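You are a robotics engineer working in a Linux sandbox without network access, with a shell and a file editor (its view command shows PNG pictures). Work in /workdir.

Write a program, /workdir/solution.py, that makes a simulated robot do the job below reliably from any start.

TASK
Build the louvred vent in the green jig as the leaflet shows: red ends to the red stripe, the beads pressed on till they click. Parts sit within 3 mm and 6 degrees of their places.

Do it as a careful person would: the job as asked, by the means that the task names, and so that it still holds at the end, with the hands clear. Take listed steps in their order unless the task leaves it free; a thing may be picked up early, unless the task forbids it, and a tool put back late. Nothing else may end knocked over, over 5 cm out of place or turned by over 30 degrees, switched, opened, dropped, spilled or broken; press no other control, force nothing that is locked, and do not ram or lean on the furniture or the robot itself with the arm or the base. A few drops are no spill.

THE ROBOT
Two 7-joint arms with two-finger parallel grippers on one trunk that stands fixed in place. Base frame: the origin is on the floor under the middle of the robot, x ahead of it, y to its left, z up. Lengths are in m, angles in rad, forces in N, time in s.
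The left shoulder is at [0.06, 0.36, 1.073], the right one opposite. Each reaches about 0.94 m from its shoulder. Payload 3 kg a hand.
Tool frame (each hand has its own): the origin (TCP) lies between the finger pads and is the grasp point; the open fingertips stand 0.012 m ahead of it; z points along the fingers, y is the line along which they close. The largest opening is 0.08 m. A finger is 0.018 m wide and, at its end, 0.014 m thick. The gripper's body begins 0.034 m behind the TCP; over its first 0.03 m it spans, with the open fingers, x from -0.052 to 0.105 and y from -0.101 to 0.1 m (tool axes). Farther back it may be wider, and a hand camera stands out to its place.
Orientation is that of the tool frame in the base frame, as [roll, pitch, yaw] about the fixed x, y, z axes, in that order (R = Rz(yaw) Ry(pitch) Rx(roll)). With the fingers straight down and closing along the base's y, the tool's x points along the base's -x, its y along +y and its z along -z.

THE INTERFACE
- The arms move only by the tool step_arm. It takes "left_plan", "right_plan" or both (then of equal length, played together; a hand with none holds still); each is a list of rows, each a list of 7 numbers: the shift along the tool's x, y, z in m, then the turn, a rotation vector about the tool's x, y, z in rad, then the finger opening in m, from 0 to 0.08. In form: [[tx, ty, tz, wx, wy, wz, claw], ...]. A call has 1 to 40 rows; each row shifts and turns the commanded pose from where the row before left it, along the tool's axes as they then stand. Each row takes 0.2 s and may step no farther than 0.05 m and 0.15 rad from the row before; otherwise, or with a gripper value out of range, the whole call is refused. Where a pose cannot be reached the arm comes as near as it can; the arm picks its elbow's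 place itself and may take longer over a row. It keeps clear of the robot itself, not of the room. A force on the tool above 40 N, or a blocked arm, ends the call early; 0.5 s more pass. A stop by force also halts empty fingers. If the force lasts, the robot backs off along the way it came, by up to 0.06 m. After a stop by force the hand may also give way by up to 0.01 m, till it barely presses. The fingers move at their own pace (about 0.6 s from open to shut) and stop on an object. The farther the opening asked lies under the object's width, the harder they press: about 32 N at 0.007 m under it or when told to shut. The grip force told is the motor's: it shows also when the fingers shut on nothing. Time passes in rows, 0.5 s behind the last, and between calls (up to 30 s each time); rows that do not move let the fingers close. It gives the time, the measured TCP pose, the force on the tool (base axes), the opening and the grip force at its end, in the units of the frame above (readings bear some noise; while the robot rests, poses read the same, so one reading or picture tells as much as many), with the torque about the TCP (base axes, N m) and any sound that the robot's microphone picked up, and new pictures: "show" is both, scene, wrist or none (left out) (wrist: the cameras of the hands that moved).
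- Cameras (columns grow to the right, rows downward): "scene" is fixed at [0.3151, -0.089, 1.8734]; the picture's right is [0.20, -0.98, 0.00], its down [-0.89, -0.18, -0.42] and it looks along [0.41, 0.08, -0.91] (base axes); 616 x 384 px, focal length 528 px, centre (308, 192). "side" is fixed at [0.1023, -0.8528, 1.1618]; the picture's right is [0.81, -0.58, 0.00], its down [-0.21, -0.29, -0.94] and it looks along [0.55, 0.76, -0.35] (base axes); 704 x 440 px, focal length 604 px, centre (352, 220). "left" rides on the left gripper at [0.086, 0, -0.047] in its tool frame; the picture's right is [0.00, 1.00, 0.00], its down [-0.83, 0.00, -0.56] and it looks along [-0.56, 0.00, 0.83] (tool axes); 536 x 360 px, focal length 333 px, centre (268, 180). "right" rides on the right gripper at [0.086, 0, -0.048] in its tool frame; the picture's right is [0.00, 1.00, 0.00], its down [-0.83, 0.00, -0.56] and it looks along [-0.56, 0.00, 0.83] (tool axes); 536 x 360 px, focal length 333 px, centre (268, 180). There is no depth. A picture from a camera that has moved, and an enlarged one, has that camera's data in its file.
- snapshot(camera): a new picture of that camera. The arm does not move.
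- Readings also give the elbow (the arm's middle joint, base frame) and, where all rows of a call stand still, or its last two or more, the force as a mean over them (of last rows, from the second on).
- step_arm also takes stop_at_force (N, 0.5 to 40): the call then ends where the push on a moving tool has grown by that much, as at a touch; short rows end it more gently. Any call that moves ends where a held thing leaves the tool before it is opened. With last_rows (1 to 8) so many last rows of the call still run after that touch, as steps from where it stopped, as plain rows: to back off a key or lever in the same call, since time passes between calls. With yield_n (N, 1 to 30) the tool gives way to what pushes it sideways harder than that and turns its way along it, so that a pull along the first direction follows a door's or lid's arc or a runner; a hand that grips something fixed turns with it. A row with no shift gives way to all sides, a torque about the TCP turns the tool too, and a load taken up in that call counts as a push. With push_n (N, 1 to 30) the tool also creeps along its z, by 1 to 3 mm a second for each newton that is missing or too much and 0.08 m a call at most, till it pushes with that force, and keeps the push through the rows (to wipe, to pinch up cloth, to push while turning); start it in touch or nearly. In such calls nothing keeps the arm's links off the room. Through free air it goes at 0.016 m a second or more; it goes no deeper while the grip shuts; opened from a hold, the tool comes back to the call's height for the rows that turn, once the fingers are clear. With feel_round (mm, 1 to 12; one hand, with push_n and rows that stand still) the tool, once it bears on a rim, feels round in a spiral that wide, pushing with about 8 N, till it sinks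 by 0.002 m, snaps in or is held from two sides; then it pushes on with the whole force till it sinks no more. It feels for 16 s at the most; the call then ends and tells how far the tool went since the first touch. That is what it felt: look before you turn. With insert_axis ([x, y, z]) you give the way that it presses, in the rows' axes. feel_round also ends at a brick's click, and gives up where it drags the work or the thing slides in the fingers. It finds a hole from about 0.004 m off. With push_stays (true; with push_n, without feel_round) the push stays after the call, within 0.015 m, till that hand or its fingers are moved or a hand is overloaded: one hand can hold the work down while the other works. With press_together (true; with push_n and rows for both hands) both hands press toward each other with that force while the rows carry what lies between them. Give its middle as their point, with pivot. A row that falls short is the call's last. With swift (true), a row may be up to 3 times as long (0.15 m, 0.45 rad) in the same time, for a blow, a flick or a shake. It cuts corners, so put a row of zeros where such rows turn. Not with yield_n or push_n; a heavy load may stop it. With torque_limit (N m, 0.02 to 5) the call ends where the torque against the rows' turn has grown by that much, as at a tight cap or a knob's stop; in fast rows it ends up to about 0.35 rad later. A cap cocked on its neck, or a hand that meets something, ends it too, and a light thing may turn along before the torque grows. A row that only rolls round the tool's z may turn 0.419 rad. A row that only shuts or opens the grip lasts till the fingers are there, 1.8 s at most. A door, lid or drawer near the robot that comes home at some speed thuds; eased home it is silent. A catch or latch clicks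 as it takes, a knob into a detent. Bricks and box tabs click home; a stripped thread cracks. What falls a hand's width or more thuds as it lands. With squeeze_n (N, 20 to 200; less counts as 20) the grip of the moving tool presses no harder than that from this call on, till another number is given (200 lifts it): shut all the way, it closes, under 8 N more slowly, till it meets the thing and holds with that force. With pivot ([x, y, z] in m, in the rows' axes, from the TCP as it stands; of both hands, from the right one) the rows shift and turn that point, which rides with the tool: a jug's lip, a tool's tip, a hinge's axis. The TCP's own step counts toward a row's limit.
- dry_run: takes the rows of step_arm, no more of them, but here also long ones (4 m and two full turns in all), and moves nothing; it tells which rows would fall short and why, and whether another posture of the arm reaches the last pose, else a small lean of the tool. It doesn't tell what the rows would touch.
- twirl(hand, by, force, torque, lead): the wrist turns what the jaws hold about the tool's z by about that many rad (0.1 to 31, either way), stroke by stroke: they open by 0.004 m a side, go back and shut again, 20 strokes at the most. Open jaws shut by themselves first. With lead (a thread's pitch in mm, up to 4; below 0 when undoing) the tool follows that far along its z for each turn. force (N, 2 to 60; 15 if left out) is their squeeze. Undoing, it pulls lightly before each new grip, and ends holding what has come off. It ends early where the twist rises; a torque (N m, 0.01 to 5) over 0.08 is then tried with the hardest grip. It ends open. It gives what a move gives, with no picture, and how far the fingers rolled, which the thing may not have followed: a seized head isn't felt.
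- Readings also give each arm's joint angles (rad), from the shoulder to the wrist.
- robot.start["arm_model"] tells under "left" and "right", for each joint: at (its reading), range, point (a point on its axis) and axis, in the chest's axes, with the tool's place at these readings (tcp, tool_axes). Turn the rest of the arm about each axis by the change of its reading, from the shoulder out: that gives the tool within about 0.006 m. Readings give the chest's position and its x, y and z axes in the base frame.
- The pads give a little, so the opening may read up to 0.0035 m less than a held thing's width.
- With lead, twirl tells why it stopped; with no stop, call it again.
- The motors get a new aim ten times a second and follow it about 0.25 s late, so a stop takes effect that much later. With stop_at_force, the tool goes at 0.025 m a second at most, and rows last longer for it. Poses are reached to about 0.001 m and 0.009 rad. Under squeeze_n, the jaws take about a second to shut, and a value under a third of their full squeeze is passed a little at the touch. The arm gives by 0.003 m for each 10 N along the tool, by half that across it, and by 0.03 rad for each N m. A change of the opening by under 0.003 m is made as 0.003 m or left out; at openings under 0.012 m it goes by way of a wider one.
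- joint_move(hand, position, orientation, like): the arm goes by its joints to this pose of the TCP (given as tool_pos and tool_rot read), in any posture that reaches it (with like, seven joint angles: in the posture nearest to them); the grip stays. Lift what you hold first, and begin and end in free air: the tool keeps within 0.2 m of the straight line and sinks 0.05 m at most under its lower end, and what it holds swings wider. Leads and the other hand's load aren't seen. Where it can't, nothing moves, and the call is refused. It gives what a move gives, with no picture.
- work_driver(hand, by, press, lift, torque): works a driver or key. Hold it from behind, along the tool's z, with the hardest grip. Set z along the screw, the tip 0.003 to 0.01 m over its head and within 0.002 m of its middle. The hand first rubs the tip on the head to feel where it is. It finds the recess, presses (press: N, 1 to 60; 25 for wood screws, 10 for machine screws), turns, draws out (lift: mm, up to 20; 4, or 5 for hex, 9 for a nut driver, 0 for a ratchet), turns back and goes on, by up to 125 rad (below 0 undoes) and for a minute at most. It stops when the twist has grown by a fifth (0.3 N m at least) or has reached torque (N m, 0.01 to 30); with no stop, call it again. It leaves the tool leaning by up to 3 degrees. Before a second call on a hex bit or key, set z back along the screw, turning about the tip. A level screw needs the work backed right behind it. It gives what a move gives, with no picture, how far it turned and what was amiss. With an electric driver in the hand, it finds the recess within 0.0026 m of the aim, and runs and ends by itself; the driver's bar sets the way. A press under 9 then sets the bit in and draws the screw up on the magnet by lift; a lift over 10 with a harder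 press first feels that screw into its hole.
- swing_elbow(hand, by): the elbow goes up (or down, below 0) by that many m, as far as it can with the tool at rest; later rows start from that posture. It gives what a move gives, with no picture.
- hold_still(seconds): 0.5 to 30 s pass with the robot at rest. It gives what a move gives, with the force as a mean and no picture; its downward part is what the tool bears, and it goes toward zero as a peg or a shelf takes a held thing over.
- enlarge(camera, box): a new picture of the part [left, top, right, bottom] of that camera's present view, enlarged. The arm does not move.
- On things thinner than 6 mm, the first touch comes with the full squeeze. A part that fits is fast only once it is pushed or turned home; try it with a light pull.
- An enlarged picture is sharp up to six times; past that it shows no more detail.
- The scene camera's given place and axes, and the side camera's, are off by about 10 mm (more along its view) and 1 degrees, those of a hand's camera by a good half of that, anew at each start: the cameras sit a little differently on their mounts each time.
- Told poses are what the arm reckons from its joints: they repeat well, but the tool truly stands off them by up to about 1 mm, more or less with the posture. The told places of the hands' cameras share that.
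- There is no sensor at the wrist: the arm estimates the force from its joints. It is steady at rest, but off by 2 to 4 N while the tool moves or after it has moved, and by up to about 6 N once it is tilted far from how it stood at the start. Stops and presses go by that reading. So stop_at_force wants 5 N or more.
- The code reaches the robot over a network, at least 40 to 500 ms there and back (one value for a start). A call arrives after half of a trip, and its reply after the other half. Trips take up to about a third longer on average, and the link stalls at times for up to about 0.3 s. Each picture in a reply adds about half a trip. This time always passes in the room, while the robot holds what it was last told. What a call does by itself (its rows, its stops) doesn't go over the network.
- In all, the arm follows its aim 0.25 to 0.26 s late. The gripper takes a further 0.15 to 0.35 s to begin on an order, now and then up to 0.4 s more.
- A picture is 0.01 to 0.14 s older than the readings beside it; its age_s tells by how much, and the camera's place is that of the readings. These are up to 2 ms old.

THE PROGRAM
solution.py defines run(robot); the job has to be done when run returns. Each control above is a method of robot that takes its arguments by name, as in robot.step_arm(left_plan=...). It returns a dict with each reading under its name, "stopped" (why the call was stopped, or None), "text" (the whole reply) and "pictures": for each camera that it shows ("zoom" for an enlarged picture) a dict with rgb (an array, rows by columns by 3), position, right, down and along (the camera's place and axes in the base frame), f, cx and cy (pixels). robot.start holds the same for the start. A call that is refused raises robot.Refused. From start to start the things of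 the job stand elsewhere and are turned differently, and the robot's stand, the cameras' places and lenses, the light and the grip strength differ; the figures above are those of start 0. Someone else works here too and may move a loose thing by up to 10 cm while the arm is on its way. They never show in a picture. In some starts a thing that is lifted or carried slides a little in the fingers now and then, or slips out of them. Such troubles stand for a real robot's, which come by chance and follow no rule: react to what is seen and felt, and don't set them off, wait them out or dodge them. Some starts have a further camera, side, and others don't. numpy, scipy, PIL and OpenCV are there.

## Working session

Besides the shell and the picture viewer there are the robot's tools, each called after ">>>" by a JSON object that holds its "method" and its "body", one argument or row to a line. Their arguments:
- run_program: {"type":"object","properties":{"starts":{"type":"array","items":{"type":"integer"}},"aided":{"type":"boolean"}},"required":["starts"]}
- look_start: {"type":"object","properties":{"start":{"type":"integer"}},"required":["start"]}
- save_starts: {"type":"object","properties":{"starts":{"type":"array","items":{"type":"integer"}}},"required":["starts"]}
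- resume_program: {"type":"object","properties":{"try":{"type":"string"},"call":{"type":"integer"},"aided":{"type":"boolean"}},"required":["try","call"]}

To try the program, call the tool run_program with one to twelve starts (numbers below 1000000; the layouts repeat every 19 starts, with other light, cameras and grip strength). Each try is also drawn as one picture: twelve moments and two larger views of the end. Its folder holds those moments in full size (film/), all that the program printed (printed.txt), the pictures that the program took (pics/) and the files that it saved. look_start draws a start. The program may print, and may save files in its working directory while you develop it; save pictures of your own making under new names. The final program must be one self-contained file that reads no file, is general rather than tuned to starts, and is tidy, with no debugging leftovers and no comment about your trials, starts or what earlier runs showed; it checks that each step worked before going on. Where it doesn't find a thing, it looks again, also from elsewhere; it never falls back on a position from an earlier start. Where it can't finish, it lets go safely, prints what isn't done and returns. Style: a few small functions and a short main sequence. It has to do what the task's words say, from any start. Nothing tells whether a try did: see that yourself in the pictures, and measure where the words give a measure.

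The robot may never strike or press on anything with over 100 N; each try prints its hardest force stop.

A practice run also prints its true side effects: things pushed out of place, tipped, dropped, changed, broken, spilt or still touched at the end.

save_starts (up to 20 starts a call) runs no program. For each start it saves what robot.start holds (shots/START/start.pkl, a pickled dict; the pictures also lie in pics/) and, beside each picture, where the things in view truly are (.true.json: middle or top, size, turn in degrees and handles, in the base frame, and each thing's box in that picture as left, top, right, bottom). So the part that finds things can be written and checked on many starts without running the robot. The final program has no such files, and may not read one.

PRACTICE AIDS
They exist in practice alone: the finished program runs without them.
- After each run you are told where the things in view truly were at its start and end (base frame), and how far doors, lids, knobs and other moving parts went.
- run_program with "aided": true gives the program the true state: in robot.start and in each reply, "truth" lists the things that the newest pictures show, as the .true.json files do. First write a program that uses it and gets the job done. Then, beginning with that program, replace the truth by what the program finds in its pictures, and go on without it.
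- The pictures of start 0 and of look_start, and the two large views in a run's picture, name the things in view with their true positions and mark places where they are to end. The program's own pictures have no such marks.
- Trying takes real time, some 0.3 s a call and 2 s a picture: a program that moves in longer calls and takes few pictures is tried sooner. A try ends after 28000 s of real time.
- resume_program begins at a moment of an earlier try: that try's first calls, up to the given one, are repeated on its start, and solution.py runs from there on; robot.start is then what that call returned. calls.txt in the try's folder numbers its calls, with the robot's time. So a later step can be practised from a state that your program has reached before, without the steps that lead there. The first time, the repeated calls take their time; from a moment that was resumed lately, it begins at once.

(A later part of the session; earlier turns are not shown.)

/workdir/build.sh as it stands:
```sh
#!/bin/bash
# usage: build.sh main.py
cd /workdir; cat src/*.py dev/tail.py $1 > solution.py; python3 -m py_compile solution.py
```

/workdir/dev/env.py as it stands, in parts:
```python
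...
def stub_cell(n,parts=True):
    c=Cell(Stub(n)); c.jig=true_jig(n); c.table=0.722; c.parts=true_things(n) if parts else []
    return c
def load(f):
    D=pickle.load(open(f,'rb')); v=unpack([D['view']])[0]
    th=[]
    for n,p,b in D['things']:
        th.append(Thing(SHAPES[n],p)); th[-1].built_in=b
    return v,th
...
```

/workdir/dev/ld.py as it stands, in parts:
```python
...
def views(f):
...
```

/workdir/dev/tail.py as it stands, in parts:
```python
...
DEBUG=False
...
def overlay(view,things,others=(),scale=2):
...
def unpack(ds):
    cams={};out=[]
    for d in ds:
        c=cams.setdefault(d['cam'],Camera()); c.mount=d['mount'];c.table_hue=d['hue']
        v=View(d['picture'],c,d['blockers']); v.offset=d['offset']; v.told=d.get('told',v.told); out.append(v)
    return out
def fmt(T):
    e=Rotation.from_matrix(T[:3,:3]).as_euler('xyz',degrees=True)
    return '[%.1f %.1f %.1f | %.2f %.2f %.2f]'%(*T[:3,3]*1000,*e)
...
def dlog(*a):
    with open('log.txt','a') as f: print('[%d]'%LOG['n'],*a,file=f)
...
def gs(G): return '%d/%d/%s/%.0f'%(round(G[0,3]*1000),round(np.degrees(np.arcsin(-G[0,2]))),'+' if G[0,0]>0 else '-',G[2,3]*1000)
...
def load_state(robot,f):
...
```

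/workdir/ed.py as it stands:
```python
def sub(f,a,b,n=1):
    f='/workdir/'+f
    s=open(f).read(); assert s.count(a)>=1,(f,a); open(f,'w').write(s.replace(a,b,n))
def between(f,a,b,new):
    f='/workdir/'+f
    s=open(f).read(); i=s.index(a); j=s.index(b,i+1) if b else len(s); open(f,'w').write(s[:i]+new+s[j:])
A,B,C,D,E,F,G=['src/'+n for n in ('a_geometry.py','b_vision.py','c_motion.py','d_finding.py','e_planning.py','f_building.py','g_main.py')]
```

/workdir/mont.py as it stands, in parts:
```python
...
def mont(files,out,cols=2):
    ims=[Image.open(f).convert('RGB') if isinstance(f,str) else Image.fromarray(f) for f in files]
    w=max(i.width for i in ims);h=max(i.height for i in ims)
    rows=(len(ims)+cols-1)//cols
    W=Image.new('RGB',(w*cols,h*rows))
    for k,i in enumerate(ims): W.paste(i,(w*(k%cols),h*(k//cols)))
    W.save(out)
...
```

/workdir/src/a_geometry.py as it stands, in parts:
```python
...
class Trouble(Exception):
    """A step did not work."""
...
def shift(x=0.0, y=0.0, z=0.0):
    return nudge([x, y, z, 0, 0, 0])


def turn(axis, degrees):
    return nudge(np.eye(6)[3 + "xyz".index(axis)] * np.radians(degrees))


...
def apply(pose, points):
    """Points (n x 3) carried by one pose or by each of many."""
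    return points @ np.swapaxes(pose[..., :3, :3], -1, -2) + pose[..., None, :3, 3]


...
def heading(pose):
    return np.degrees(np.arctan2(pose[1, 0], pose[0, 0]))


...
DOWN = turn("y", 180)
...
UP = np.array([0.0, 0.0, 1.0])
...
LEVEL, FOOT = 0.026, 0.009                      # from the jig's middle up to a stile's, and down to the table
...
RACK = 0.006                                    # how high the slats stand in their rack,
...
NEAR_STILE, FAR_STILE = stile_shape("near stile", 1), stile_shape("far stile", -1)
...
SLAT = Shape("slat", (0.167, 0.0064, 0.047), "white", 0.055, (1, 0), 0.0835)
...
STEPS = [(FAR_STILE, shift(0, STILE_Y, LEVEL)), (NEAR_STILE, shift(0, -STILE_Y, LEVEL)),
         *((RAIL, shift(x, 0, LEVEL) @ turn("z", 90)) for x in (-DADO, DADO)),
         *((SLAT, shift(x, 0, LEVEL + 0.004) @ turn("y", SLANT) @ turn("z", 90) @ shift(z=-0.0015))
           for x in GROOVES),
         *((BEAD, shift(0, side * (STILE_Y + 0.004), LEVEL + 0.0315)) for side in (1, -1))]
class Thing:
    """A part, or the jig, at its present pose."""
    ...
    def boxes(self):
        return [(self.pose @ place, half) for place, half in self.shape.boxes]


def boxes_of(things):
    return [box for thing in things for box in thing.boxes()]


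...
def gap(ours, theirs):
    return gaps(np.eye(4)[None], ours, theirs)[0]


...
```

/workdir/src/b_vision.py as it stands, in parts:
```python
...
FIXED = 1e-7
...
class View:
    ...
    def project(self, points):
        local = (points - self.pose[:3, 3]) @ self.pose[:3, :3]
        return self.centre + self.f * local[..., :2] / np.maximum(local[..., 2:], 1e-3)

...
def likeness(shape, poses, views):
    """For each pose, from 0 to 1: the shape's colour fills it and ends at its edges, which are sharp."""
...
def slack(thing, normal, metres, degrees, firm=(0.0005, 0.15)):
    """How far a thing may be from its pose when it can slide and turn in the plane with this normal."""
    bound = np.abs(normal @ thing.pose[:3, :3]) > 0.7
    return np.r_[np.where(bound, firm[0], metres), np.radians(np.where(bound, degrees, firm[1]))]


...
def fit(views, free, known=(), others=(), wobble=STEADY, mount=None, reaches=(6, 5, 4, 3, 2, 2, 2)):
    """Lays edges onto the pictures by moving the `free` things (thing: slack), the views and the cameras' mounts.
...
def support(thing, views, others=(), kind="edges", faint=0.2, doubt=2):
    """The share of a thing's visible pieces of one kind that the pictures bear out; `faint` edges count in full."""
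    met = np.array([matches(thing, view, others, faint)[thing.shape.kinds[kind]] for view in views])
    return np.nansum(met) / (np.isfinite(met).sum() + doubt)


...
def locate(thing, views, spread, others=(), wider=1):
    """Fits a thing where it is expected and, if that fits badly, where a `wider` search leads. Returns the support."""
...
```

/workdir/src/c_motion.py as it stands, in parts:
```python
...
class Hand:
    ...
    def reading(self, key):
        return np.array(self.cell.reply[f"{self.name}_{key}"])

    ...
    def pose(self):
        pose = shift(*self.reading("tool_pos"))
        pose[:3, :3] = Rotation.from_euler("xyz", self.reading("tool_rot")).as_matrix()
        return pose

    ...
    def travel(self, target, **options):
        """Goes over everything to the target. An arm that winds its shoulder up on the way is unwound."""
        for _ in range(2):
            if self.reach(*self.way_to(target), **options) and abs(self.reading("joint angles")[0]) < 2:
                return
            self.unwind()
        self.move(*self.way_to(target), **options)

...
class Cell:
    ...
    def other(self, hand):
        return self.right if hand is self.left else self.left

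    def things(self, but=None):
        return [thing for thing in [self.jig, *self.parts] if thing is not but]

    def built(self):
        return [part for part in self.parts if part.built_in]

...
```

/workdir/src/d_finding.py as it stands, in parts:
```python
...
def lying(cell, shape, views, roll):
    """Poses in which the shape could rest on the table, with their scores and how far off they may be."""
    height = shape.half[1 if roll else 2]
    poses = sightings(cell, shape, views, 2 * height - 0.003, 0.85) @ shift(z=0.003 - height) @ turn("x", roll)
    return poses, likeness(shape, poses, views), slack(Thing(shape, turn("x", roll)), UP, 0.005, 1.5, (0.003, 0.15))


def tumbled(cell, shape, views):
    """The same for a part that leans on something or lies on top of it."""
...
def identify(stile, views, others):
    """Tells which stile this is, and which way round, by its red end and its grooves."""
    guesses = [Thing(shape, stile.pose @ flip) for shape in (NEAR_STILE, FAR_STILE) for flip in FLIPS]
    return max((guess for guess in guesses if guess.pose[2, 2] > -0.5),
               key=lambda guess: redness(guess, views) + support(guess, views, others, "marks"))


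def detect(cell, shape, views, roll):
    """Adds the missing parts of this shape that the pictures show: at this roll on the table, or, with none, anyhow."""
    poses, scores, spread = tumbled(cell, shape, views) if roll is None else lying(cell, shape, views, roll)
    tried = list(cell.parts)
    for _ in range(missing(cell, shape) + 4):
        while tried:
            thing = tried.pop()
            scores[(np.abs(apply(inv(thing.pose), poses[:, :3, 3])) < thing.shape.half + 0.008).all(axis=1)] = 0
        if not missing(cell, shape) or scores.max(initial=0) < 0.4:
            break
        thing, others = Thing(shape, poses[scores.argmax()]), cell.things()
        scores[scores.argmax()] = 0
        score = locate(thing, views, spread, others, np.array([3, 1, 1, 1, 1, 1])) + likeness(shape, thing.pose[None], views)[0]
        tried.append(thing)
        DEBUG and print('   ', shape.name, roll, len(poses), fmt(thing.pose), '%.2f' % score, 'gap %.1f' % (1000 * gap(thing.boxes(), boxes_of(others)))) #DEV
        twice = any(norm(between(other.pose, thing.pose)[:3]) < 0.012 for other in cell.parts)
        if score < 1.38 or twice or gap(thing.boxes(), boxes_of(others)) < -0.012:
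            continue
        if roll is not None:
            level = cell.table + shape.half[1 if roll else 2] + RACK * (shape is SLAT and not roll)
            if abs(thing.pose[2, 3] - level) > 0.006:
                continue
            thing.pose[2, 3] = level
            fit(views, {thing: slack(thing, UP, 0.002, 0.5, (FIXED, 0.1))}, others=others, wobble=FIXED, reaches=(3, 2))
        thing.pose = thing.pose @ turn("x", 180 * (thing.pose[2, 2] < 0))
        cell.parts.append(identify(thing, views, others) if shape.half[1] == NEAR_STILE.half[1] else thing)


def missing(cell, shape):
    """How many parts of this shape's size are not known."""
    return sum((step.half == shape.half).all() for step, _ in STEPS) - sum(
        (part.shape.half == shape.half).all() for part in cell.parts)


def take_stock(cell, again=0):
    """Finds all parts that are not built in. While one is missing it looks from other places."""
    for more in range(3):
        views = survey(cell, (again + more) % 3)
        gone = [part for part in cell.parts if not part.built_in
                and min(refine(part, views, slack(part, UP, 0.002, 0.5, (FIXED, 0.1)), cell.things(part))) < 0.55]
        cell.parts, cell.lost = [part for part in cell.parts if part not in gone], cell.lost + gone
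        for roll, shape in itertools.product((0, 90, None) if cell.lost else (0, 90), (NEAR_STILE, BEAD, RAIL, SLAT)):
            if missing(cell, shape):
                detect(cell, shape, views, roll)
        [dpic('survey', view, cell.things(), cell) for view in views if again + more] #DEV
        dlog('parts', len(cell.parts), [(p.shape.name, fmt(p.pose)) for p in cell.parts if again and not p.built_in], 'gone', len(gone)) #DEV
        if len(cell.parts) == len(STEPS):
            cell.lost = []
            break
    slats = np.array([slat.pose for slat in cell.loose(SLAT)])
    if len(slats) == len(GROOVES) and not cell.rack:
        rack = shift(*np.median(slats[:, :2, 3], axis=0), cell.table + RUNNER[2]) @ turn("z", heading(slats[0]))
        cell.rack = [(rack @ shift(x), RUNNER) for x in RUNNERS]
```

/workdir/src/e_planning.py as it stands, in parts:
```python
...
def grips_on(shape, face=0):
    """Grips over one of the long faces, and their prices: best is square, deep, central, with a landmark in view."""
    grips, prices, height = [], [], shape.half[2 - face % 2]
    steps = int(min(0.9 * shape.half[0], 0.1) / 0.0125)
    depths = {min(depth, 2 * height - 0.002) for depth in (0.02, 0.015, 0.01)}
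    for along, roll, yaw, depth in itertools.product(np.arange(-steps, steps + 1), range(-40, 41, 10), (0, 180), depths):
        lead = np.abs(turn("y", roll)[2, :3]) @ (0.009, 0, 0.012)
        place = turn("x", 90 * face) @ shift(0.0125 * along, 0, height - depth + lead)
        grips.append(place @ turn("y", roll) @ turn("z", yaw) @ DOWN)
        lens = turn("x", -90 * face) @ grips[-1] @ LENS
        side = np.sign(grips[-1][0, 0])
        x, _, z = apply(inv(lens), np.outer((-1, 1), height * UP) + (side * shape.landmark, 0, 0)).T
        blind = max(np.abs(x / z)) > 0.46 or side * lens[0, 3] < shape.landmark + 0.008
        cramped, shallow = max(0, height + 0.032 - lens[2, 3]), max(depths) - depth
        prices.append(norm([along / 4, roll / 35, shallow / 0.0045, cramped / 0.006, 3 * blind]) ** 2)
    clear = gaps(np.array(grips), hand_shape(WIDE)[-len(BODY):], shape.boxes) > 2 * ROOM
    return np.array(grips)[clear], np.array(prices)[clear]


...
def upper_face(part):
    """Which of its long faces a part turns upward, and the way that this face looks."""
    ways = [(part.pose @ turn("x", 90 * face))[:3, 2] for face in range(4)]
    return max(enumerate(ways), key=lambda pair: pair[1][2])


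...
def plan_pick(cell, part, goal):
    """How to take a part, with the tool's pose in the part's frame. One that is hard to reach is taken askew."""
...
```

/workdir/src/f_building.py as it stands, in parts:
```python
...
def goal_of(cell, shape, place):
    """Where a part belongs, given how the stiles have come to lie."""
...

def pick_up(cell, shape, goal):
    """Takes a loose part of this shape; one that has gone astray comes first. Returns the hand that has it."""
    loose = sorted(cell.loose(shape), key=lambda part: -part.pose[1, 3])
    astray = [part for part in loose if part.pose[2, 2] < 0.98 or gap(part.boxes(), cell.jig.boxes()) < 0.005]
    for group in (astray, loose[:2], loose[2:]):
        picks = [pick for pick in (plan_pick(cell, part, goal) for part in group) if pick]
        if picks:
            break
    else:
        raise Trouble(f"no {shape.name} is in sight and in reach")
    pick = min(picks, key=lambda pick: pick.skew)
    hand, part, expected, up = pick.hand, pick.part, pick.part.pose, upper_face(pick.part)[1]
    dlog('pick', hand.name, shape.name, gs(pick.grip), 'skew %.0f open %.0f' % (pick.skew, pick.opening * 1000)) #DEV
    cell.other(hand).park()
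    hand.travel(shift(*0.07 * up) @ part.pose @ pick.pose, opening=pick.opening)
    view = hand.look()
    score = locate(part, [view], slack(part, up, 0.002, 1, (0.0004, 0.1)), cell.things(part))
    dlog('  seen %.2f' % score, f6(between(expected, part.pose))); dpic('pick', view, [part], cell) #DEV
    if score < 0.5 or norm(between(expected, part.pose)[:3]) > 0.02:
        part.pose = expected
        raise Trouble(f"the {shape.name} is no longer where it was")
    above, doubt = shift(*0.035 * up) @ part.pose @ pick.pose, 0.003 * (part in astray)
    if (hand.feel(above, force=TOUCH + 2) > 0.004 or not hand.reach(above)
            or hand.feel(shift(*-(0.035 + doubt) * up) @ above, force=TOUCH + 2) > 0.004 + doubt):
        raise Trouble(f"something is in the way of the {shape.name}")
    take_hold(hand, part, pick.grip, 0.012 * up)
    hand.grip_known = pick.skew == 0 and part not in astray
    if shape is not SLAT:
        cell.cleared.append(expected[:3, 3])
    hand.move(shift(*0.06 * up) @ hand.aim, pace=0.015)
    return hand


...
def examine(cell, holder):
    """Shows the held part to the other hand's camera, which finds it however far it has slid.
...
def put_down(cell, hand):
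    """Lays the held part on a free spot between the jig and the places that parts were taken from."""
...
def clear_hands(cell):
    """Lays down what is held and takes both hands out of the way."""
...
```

View /workdir/t_a.png

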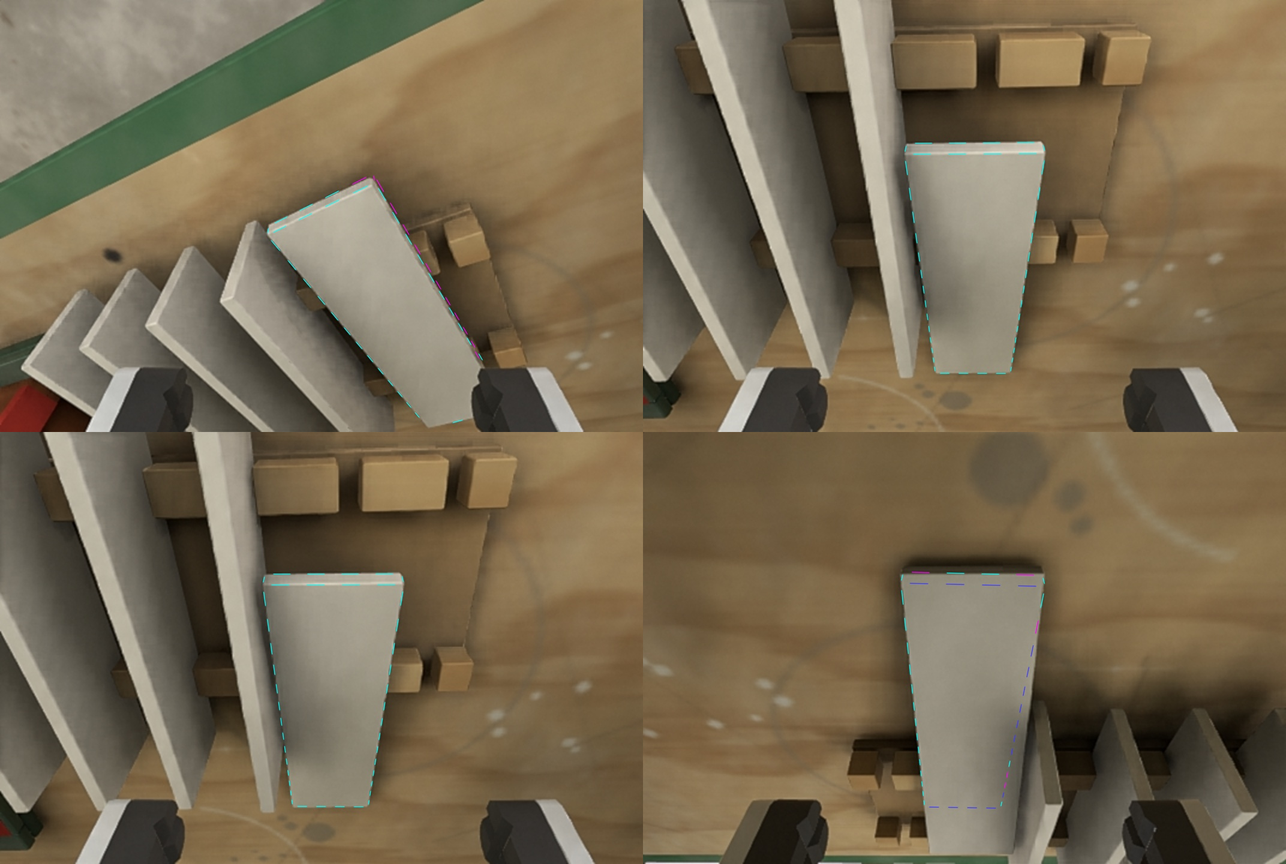

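```bash
cd /workdir && cat > t4.py <<'E'
from dev.env import *
import dev.env as env
import os,time
def surveys(r):
    fs=sorted(glob.glob(f'runs/{r}/d*_survey.pkl')); return [fs[i:i+6] for i in range(0,len(fs),6)]
cases=[('026_start40',0),('026_start40',1),('026_start40',2),('026_start52',0),('026_start52',1),('027_start38',3),('027_start46',0),('027_start46',2),
 ('027_start49',0),('027_start59',0),('027_start59',1),('031_start46',1),('031_start46',2),('046_start46',1),('047_start46',0),('047_start46',2),('048_start46',0),('048_start46',1),('048_start46',3),('048_start46',4)]
if __name__=='__main__':
  for r,k in cases[int(sys.argv[1])::2]:
    fs=surveys(r)[k]; Ds=[pickle.load(open(f,'rb')) for f in fs]; views=unpack([D['view'] for D in Ds]); th=load(fs[0])[1]
    old=th[-1]
    if r=='046_start46': old=[t for t in th if t.shape is SLAT and t.pose[2,2]<0.5 and not t.built_in][0]
    shape=NEAR_STILE if 'stile' in old.shape.name else old.shape; o=[]
    for roll in (0,90,None):
        c=stub_cell(int(r[-2:]),False); c.jig=th[0]; c.table=th[0].pose[2,3]-FOOT; c.parts=[t for t in th[1:] if t is not old]; c.lost=[old]; t=time.time()
        detect(c,shape,views,roll)
        p=c.parts[-1] if len(c.parts)==12 else None
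        if p: o.append('%s %s %.2f+%.2f'%(roll,fmt(p.pose),support(p,views,c.things(p)),likeness(p.shape,p.pose[None],views)[0]))
    print(r,k,old.shape.name,' ; '.join(o),flush=True)
E
python3 t4.py 0 > o1.txt 2>&1 & python3 t4.py 1 > o2.txt 2>&1; wait; cat o1.txt o2.txt | sort
```

```text
026_start40 0 end rail None [690.1 -117.5 770.6 | -86.42 15.89 11.55] 0.82+0.72
026_start40 1 slat 0 [645.6 254.8 750.3 | -0.02 -0.03 -0.25] 0.93+0.78 ; None [645.6 254.8 750.1 | -0.04 -0.21 -0.22] 0.93+0.78
026_start40 2 slat None [681.6 -77.6 782.4 | -89.79 1.11 11.84] 0.90+0.74
026_start52 0 slat None [670.8 -2.6 768.1 | -72.69 -13.79 125.81] 0.83+0.87
026_start52 1 bead 0 [754.9 -514.4 728.7 | 0.01 -0.09 13.09] 0.90+0.81 ; None [755.3 -514.6 726.7 | 0.30 -0.52 13.21] 0.90+0.83
027_start38 3 bead None [618.6 71.2 786.9 | 0.63 0.01 175.26] 0.88+0.71
027_start46 0 slat None [644.7 376.2 745.7 | -89.83 1.68 173.98] 0.88+0.91
027_start46 2 slat None [644.0 375.6 741.8 | 79.76 9.64 173.66] 0.82+0.86
027_start49 0 slat None [703.8 41.1 759.7 | 42.54 -0.13 0.30] 0.85+0.58
027_start59 0 slat 0 [647.5 256.5 751.1 | 0.02 -0.03 -0.09] 0.92+0.81 ; None [647.5 256.5 751.4 | 0.04 0.02 -0.12] 0.92+0.81
027_start59 1 slat None [704.7 -58.1 759.5 | 38.70 0.00 -0.03] 0.77+0.62
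031_start46 1 near stile 
031_start46 2 bead None [674.8 4.8 787.7 | -0.24 0.10 177.76] 0.95+0.75
046_start46 1 slat 90 [832.9 376.7 724.8 | -89.97 0.00 120.57] 0.84+0.94 ; None [833.0 376.6 724.7 | -88.46 -0.36 120.69] 0.87+0.94
047_start46 0 slat None [649.1 374.5 742.9 | -82.79 -0.70 -176.17] 0.82+0.93
047_start46 2 slat None [676.7 360.5 743.0 | 86.03 -2.07 1.66] 0.86+0.94
048_start46 0 slat None [649.0 374.7 744.4 | 86.38 -0.75 4.28] 0.85+0.93
048_start46 1 slat None [717.6 363.4 741.5 | -89.34 11.11 -0.17] 0.88+0.86
048_start46 3 slat 90 [724.7 360.8 724.8 | 89.99 -0.01 -0.16] 0.67+0.70 ; None [725.7 360.9 740.2 | 88.91 10.30 -0.28] 0.96+0.86
048_start46 4 slat None [670.5 -3.1 771.3 | 89.18 -19.59 -179.95] 0.88+0.85
```

```bash
cd /workdir && python3 - <<'E'
from ed import *
between(D,"def detect(","def missing(",'''def lay_level(cell, thing, views):
    """Sets a part that seems to rest on the table, or in the rack, exactly there. Tells whether it does."""
    face, up = upper_face(thing)
    level = cell.table + thing.shape.half[2 - face % 2] + RACK * (thing.shape is SLAT and face % 2 == 0)
    if up[2] < 0.997 or abs(thing.pose[2, 3] - level) > 0.005:
        return False
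    thing.pose = shift(*thing.pose[:2, 3], level) @ turn("z", heading(thing.pose)) @ turn("x", -90 * face)
    fit(views, {thing: slack(thing, UP, 0.002, 0.5, (FIXED, 0.1))}, others=cell.things(), wobble=FIXED, reaches=(3, 2))
    return True


def detect(cell, shape, views, roll):
    """Adds the missing parts of this shape that the pictures show: at this roll on the table, or, with none, anyhow."""
    poses, scores, spread = tumbled(cell, shape, views) if roll is None else lying(cell, shape, views, roll)
    tried = list(cell.parts)
    for _ in range(missing(cell, shape) + 4):
        while tried:
            thing = tried.pop()
            scores[(np.abs(apply(inv(thing.pose), poses[:, :3, 3])) < thing.shape.half + 0.008).all(axis=1)] = 0
        if not missing(cell, shape) or scores.max(initial=0) < 0.4:
            break
        thing, others = Thing(shape, poses[scores.argmax()]), cell.things()
        scores[scores.argmax()] = 0
        score = locate(thing, views, spread, others, np.array([3, 1, 1, 1, 1, 1]))
        score += likeness(shape, thing.pose[None], views)[0]
        tried.append(thing)
        DEBUG and print('   ', shape.name, roll, len(poses), fmt(thing.pose), '%.2f' % score, 'gap %.1f' % (1000 * gap(thing.boxes(), boxes_of(others)))) #DEV
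        twice = any(norm(between(other.pose, thing.pose)[:3]) < 0.012 for other in cell.parts)
        if score < 1.38 or twice or gap(thing.boxes(), boxes_of(others)) < -0.012:
            continue
        if lay_level(cell, thing, views) or roll is None:
            thing.pose = thing.pose @ turn("x", 180 * (thing.pose[2, 2] < 0))
            cell.parts.append(identify(thing, views, others) if shape.half[1] == NEAR_STILE.half[1] else thing)


''')
sub(D,"(0, 90, None) if cell.lost","(None, 0, 90) if cell.lost")
E
cat > t8.py <<'E'
from t4 import *
import dev.env as env
env.DEBUG=True
for k in (0,1):
    fs=surveys('031_start46')[k]; Ds=[pickle.load(open(f,'rb')) for f in fs]; views=unpack([D['view'] for D in Ds]); th=load(fs[0])[1]
    c=stub_cell(46,False); c.jig=th[0]; c.table=th[0].pose[2,3]-FOOT; c.parts=[t for t in th[1:] if t.shape is not NEAR_STILE]; c.lost=[Thing(NEAR_STILE,shift(0.62,0,0.8))]
    detect(c,NEAR_STILE,views,None); print(len(c.parts))
true=load(surveys('031_start46')[1][0])[1][-1]
ims=[]
for v in views[:1]+views[3:4]:
    u,w=(2*np.clip(v.project(true.pose[None,:3,3])[0],150,v.size-150)).astype(int)
    ims.append(overlay(v,[true],c.things(),2)[w-300:w+300,u-300:u+300])
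mont(ims,'t_a.png',2)
E
python3 t8.py
```

```text
    near stile None 20000 [570.7 -1.6 743.5 | 61.64 -0.95 90.03] 1.31 gap 1.6
    near stile None 20000 [571.0 -11.1 783.0 | 15.49 -13.59 86.24] 1.18 gap 21.4
    near stile None 20000 [584.5 -8.2 779.6 | 10.01 16.66 90.76] 1.00 gap -1.7
    near stile None 20000 [585.3 10.9 805.1 | 4.93 4.56 91.20] 1.23 gap 28.9
    near stile None 20000 [566.6 1.5 752.0 | 37.92 -2.14 89.52] 1.25 gap 15.3
11
    near stile None 20000 [570.6 -2.8 741.4 | 67.27 0.21 90.11] 1.55 gap -0.3
12
```

View /workdir/t_a.png

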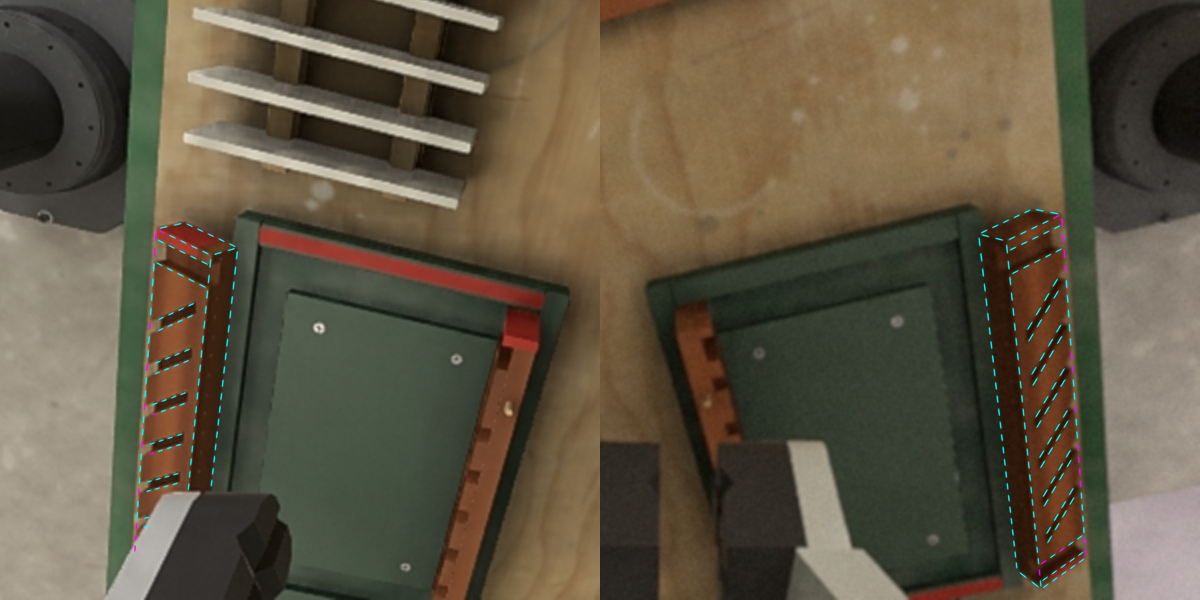

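```bash
cd /workdir && python3 - <<'E'
from ed import *
sub(E,'''    steps = int(min(0.9 * shape.half[0], 0.1) / 0.0125)
    depths = {min(depth, 2 * height - 0.002) for depth in (0.02, 0.015, 0.01)}
''','''    steps, thin = int(min(0.9 * shape.half[0], 0.1) / 0.0125), height < 0.005
    depths = {min(depth, 2 * height - 0.002) for depth in (0.02, 0.015, 0.01)} | ({0.008, 0.012} if thin else set())
''')
sub(E,"prices.append(norm([along / 4, roll / 35, shallow / 0.0045, cramped / 0.006, 3 * blind]) ** 2)","prices.append(norm([along / 4, roll / (4 if thin else 35), shallow / 0.0045, cramped / 0.006, 3 * blind]) ** 2)")
between(F,"def pick_up(","    dlog('pick'",'''def choose_pick(cell, shape, goal):
    """The squarest pick among the outermost loose parts of this shape; one that lies on the work comes first."""
    loose, work = sorted(cell.loose(shape), key=lambda part: -part.pose[1, 3]), boxes_of([cell.jig, *cell.built()])
    for group in ([part for part in loose if gap(part.boxes(), work) < 0.005], loose[:2], loose[2:]):
        picks = [pick for pick in (plan_pick(cell, part, goal) for part in group) if pick]
        if picks:
            return min(picks, key=lambda pick: pick.skew)
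    raise Trouble(f"no {shape.name} is in sight and in reach")


def pick_up(cell, shape, goal):
    """Takes a loose part of this shape. Returns the hand that has it."""
    pick = choose_pick(cell, shape, goal)
    hand, part, expected, up = pick.hand, pick.part, pick.part.pose, upper_face(pick.part)[1]
    astray = expected[2, 2] < 0.98 or expected[2, 3] > cell.table + shape.half[2] + RACK + 0.002
''')
sub(F,"0.003 * (part in astray)","0.003 * astray")
sub(F,"pick.skew == 0 and part not in astray","pick.skew == 0 and not astray")
E
sed -n 26,66p src/f_building.py
cat > dev/m_y.py <<'E'
def run(robot):
    cell,k0=load_state(robot,'/workdir/runs/046_start46/state05.pkl')
    for h in cell.hands: h.aim=h.pose
    clear_hands(cell); take_stock(cell,1)
    part=max(cell.loose(SLAT),key=lambda p:p.pose[0,3])
    for n in range(4):
        pick=plan_pick(cell,part,goal_of(cell,*STEPS[5]))
        try:
            globals()['choose_pick']=lambda *a:pick
            hand=pick_up(cell,SLAT,None); print('held',gs(pick.grip),hand.reading('finger_gap')); examine(cell,hand); print('examined',hand.reading('finger_gap'))
            hand.travel(shift(0.75+0.03*n,0.45,0.85)@turn('z',-40*n)@DOWN); put_down(cell,hand)
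        except Trouble as t: print(t,cell.left.reading('finger_gap'))
        clear_hands(cell); take_stock(cell,1); part=max(cell.loose(SLAT),key=lambda p:abs(p.pose[2,1]))
E
./build.sh dev/m_y.py
```

```text
def choose_pick(cell, shape, goal):
    """The squarest pick among the outermost loose parts of this shape; one that lies on the work comes first."""
    loose, work = sorted(cell.loose(shape), key=lambda part: -part.pose[1, 3]), boxes_of([cell.jig, *cell.built()])
    for group in ([part for part in loose if gap(part.boxes(), work) < 0.005], loose[:2], loose[2:]):
        picks = [pick for pick in (plan_pick(cell, part, goal) for part in group) if pick]
        if picks:
            return min(picks, key=lambda pick: pick.skew)
    raise Trouble(f"no {shape.name} is in sight and in reach")


def pick_up(cell, shape, goal):
    """Takes a loose part of this shape. Returns the hand that has it."""
    pick = choose_pick(cell, shape, goal)
    hand, part, expected, up = pick.hand, pick.part, pick.part.pose, upper_face(pick.part)[1]
    astray = expected[2, 2] < 0.98 or expected[2, 3] > cell.table + shape.half[2] + RACK + 0.002
    dlog('pick', hand.name, shape.name, gs(pick.grip), 'skew %.0f open %.0f' % (pick.skew, pick.opening * 1000)) #DEV
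    cell.other(hand).park()
    hand.travel(shift(*0.07 * up) @ part.pose @ pick.pose, opening=pick.opening)
    view = hand.look()
    score = locate(part, [view], slack(part, up, 0.002, 1, (0.0004, 0.1)), cell.things(part))
    dlog('  seen %.2f' % score, f6(between(expected, part.pose))); dpic('pick', view, [part], cell) #DEV
    if score < 0.5 or norm(between(expected, part.pose)[:3]) > 0.02:
        part.pose = expected
        raise Trouble(f"the {shape.name} is no longer where it was")
    above, doubt = shift(*0.035 * up) @ part.pose @ pick.pose, 0.003 * astray
    if (hand.feel(above, force=TOUCH + 2) > 0.004 or not hand.reach(above)
            or hand.feel(shift(*-(0.035 + doubt) * up) @ above, force=TOUCH + 2) > 0.004 + doubt):
        raise Trouble(f"something is in the way of the {shape.name}")
    take_hold(hand, part, pick.grip, 0.012 * up)
    hand.grip_known = pick.skew == 0 and not astray
    if shape is not SLAT:
        cell.cleared.append(expected[:3, 3])
    hand.move(shift(*0.06 * up) @ hand.aim, pace=0.015)
    return hand


def sight(cell, hand, wobble):
    """A picture from a loaded hand. What is built tells how far the hand is from its told pose; the grip takes that up."""
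    part, view = hand.load, hand.look()
```

>>> {"method": "resume_program", "body": {
  "try": "046_start46",
  "call": 250
}}

```text
start 46: the program ran to its end; ended at 804 s after 149 calls; force stops 0; side effects: none; picture: runs/049_start46/film.png
truly, at the start (base frame, m): near stile middle [0.834, -0.202, 0.751], turned -169.0 degrees; far stile middle [0.865, -0.287, 0.751], turned 173.0 degrees; end rail middle [0.916, 0.205, 0.747], turned 141.0 degrees; end rail middle [0.834, 0.376, 0.747], turned -119.0 degrees; louvre slat middle [0.655, 0.405, 0.751], turned -90.0 degrees; louvre slat middle [0.655, 0.369, 0.751], turned -90.0 degrees; louvre slat middle [0.655, 0.333, 0.751], turned -90.0 degrees; louvre slat middle [0.655, 0.297, 0.751], turned -90.0 degrees; louvre slat middle [0.655, 0.261, 0.751], turned -90.0 degrees; louvre slat middle [0.655, 0.225, 0.751], turned -90.0 degrees; face bead middle [0.765, -0.364, 0.728], turned 2.0 degrees; face bead middle [0.806, -0.481, 0.728], turned -176.0 degrees
truly, at the end (base frame, m): near stile middle [0.622, 0.0, 0.761], turned -90.0 degrees; far stile middle [0.798, 0.001, 0.761], turned -90.0 degrees; end rail middle [0.71, -0.134, 0.757], turned 90.0 degrees; end rail middle [0.71, 0.134, 0.757], turned -90.0 degrees; louvre slat middle [0.71, 0.091, 0.76], turned -90.0 degrees; louvre slat middle [0.645, 0.361, 0.745], turned -67.0 degrees; louvre slat middle [0.654, 0.334, 0.752], turned -90.0 degrees; louvre slat middle [0.655, 0.297, 0.751], turned -90.0 degrees; louvre slat middle [0.655, 0.261, 0.751], turned -90.0 degrees; louvre slat middle [0.833, 0.376, 0.745], turned -60.0 degrees; face bead middle [0.765, -0.364, 0.728], turned 2.0 degrees; face bead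 middle [0.806, -0.481, 0.728], turned -176.0 degrees
held -38/0/-/16 0.0065
examined 0.0065
the left hand missed the slat 0.0541
the left hand missed the slat 0.0551
the left hand missed the slat 0.0547
```

```bash
cd /workdir; ls; wc -l src/*.py; cat build.sh; cat dev/cfg.json; cat dev/m_main.py; cat sm.sh
```

```text
__pycache__
b_old.py
build.sh
dev
ed.py
lg.sh
mont.py
o1.txt
o2.txt
pics
runs
shots
show.sh
sm.sh
solution.py
src
src_020
src_024
start0
sur
sur2
t.py
t2.py
t3.py
t4.py
t5.py
t6.py
t7.py
t8.py
t_0.png
t_4.png
t_a.png
tools_m.py
  219 src/a_geometry.py
  280 src/b_vision.py
  224 src/c_motion.py
  192 src/d_finding.py
  159 src/e_planning.py
  356 src/f_building.py
   19 src/g_main.py
 1449 total
#!/bin/bash
# usage: build.sh main.py
cd /workdir; cat src/*.py dev/tail.py $1 > solution.py; python3 -m py_compile solution.py
{"until":7,"state":"027_start46/state05.pkl"}
def run(robot):
    import os,json,traceback
    cfg=json.load(open('/workdir/dev/cfg.json'))
    try:
        if cfg.get('state'): cell,k0=load_state(robot,'/workdir/runs/'+cfg['state'])
        else:
            cell,k0=Cell(robot),0
            find_jig(cell)
            for hand in cell.hands: calibrate(cell,hand)
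            take_stock(cell); dlog('jig',fmt(cell.jig.pose))
        for k in range(k0,cfg.get('until',12)):
            save_state(cell,k)
            persist(cell,build_in,*STEPS[k])
        save_state(cell,k+1)
    except Exception as e:
        dlog('TROUBLE',traceback.format_exc()); print('FAILED',e)
    clear_hands(cell)
    dlog('END t=%.0f'%cell.reply['time_s']); print('built',len(cell.built()),'t=%.0f'%cell.reply['time_s'])
#!/bin/bash
# usage: sm.sh run-prefix : short summary of the unusual events
for d in /workdir/runs/$1*; do echo "=== $(basename $d) $(tail -1 $d/log.txt)"; grep -E "TROUBLE|examine|skew [1-9]|gone [1-9]|stopped|Error|OOR|thud|measure 0\.[0-5]|measure 0\... 0\.[0-5]" $d/log.txt | grep -v "touch" | cut -c1-${2:-170}; done
```

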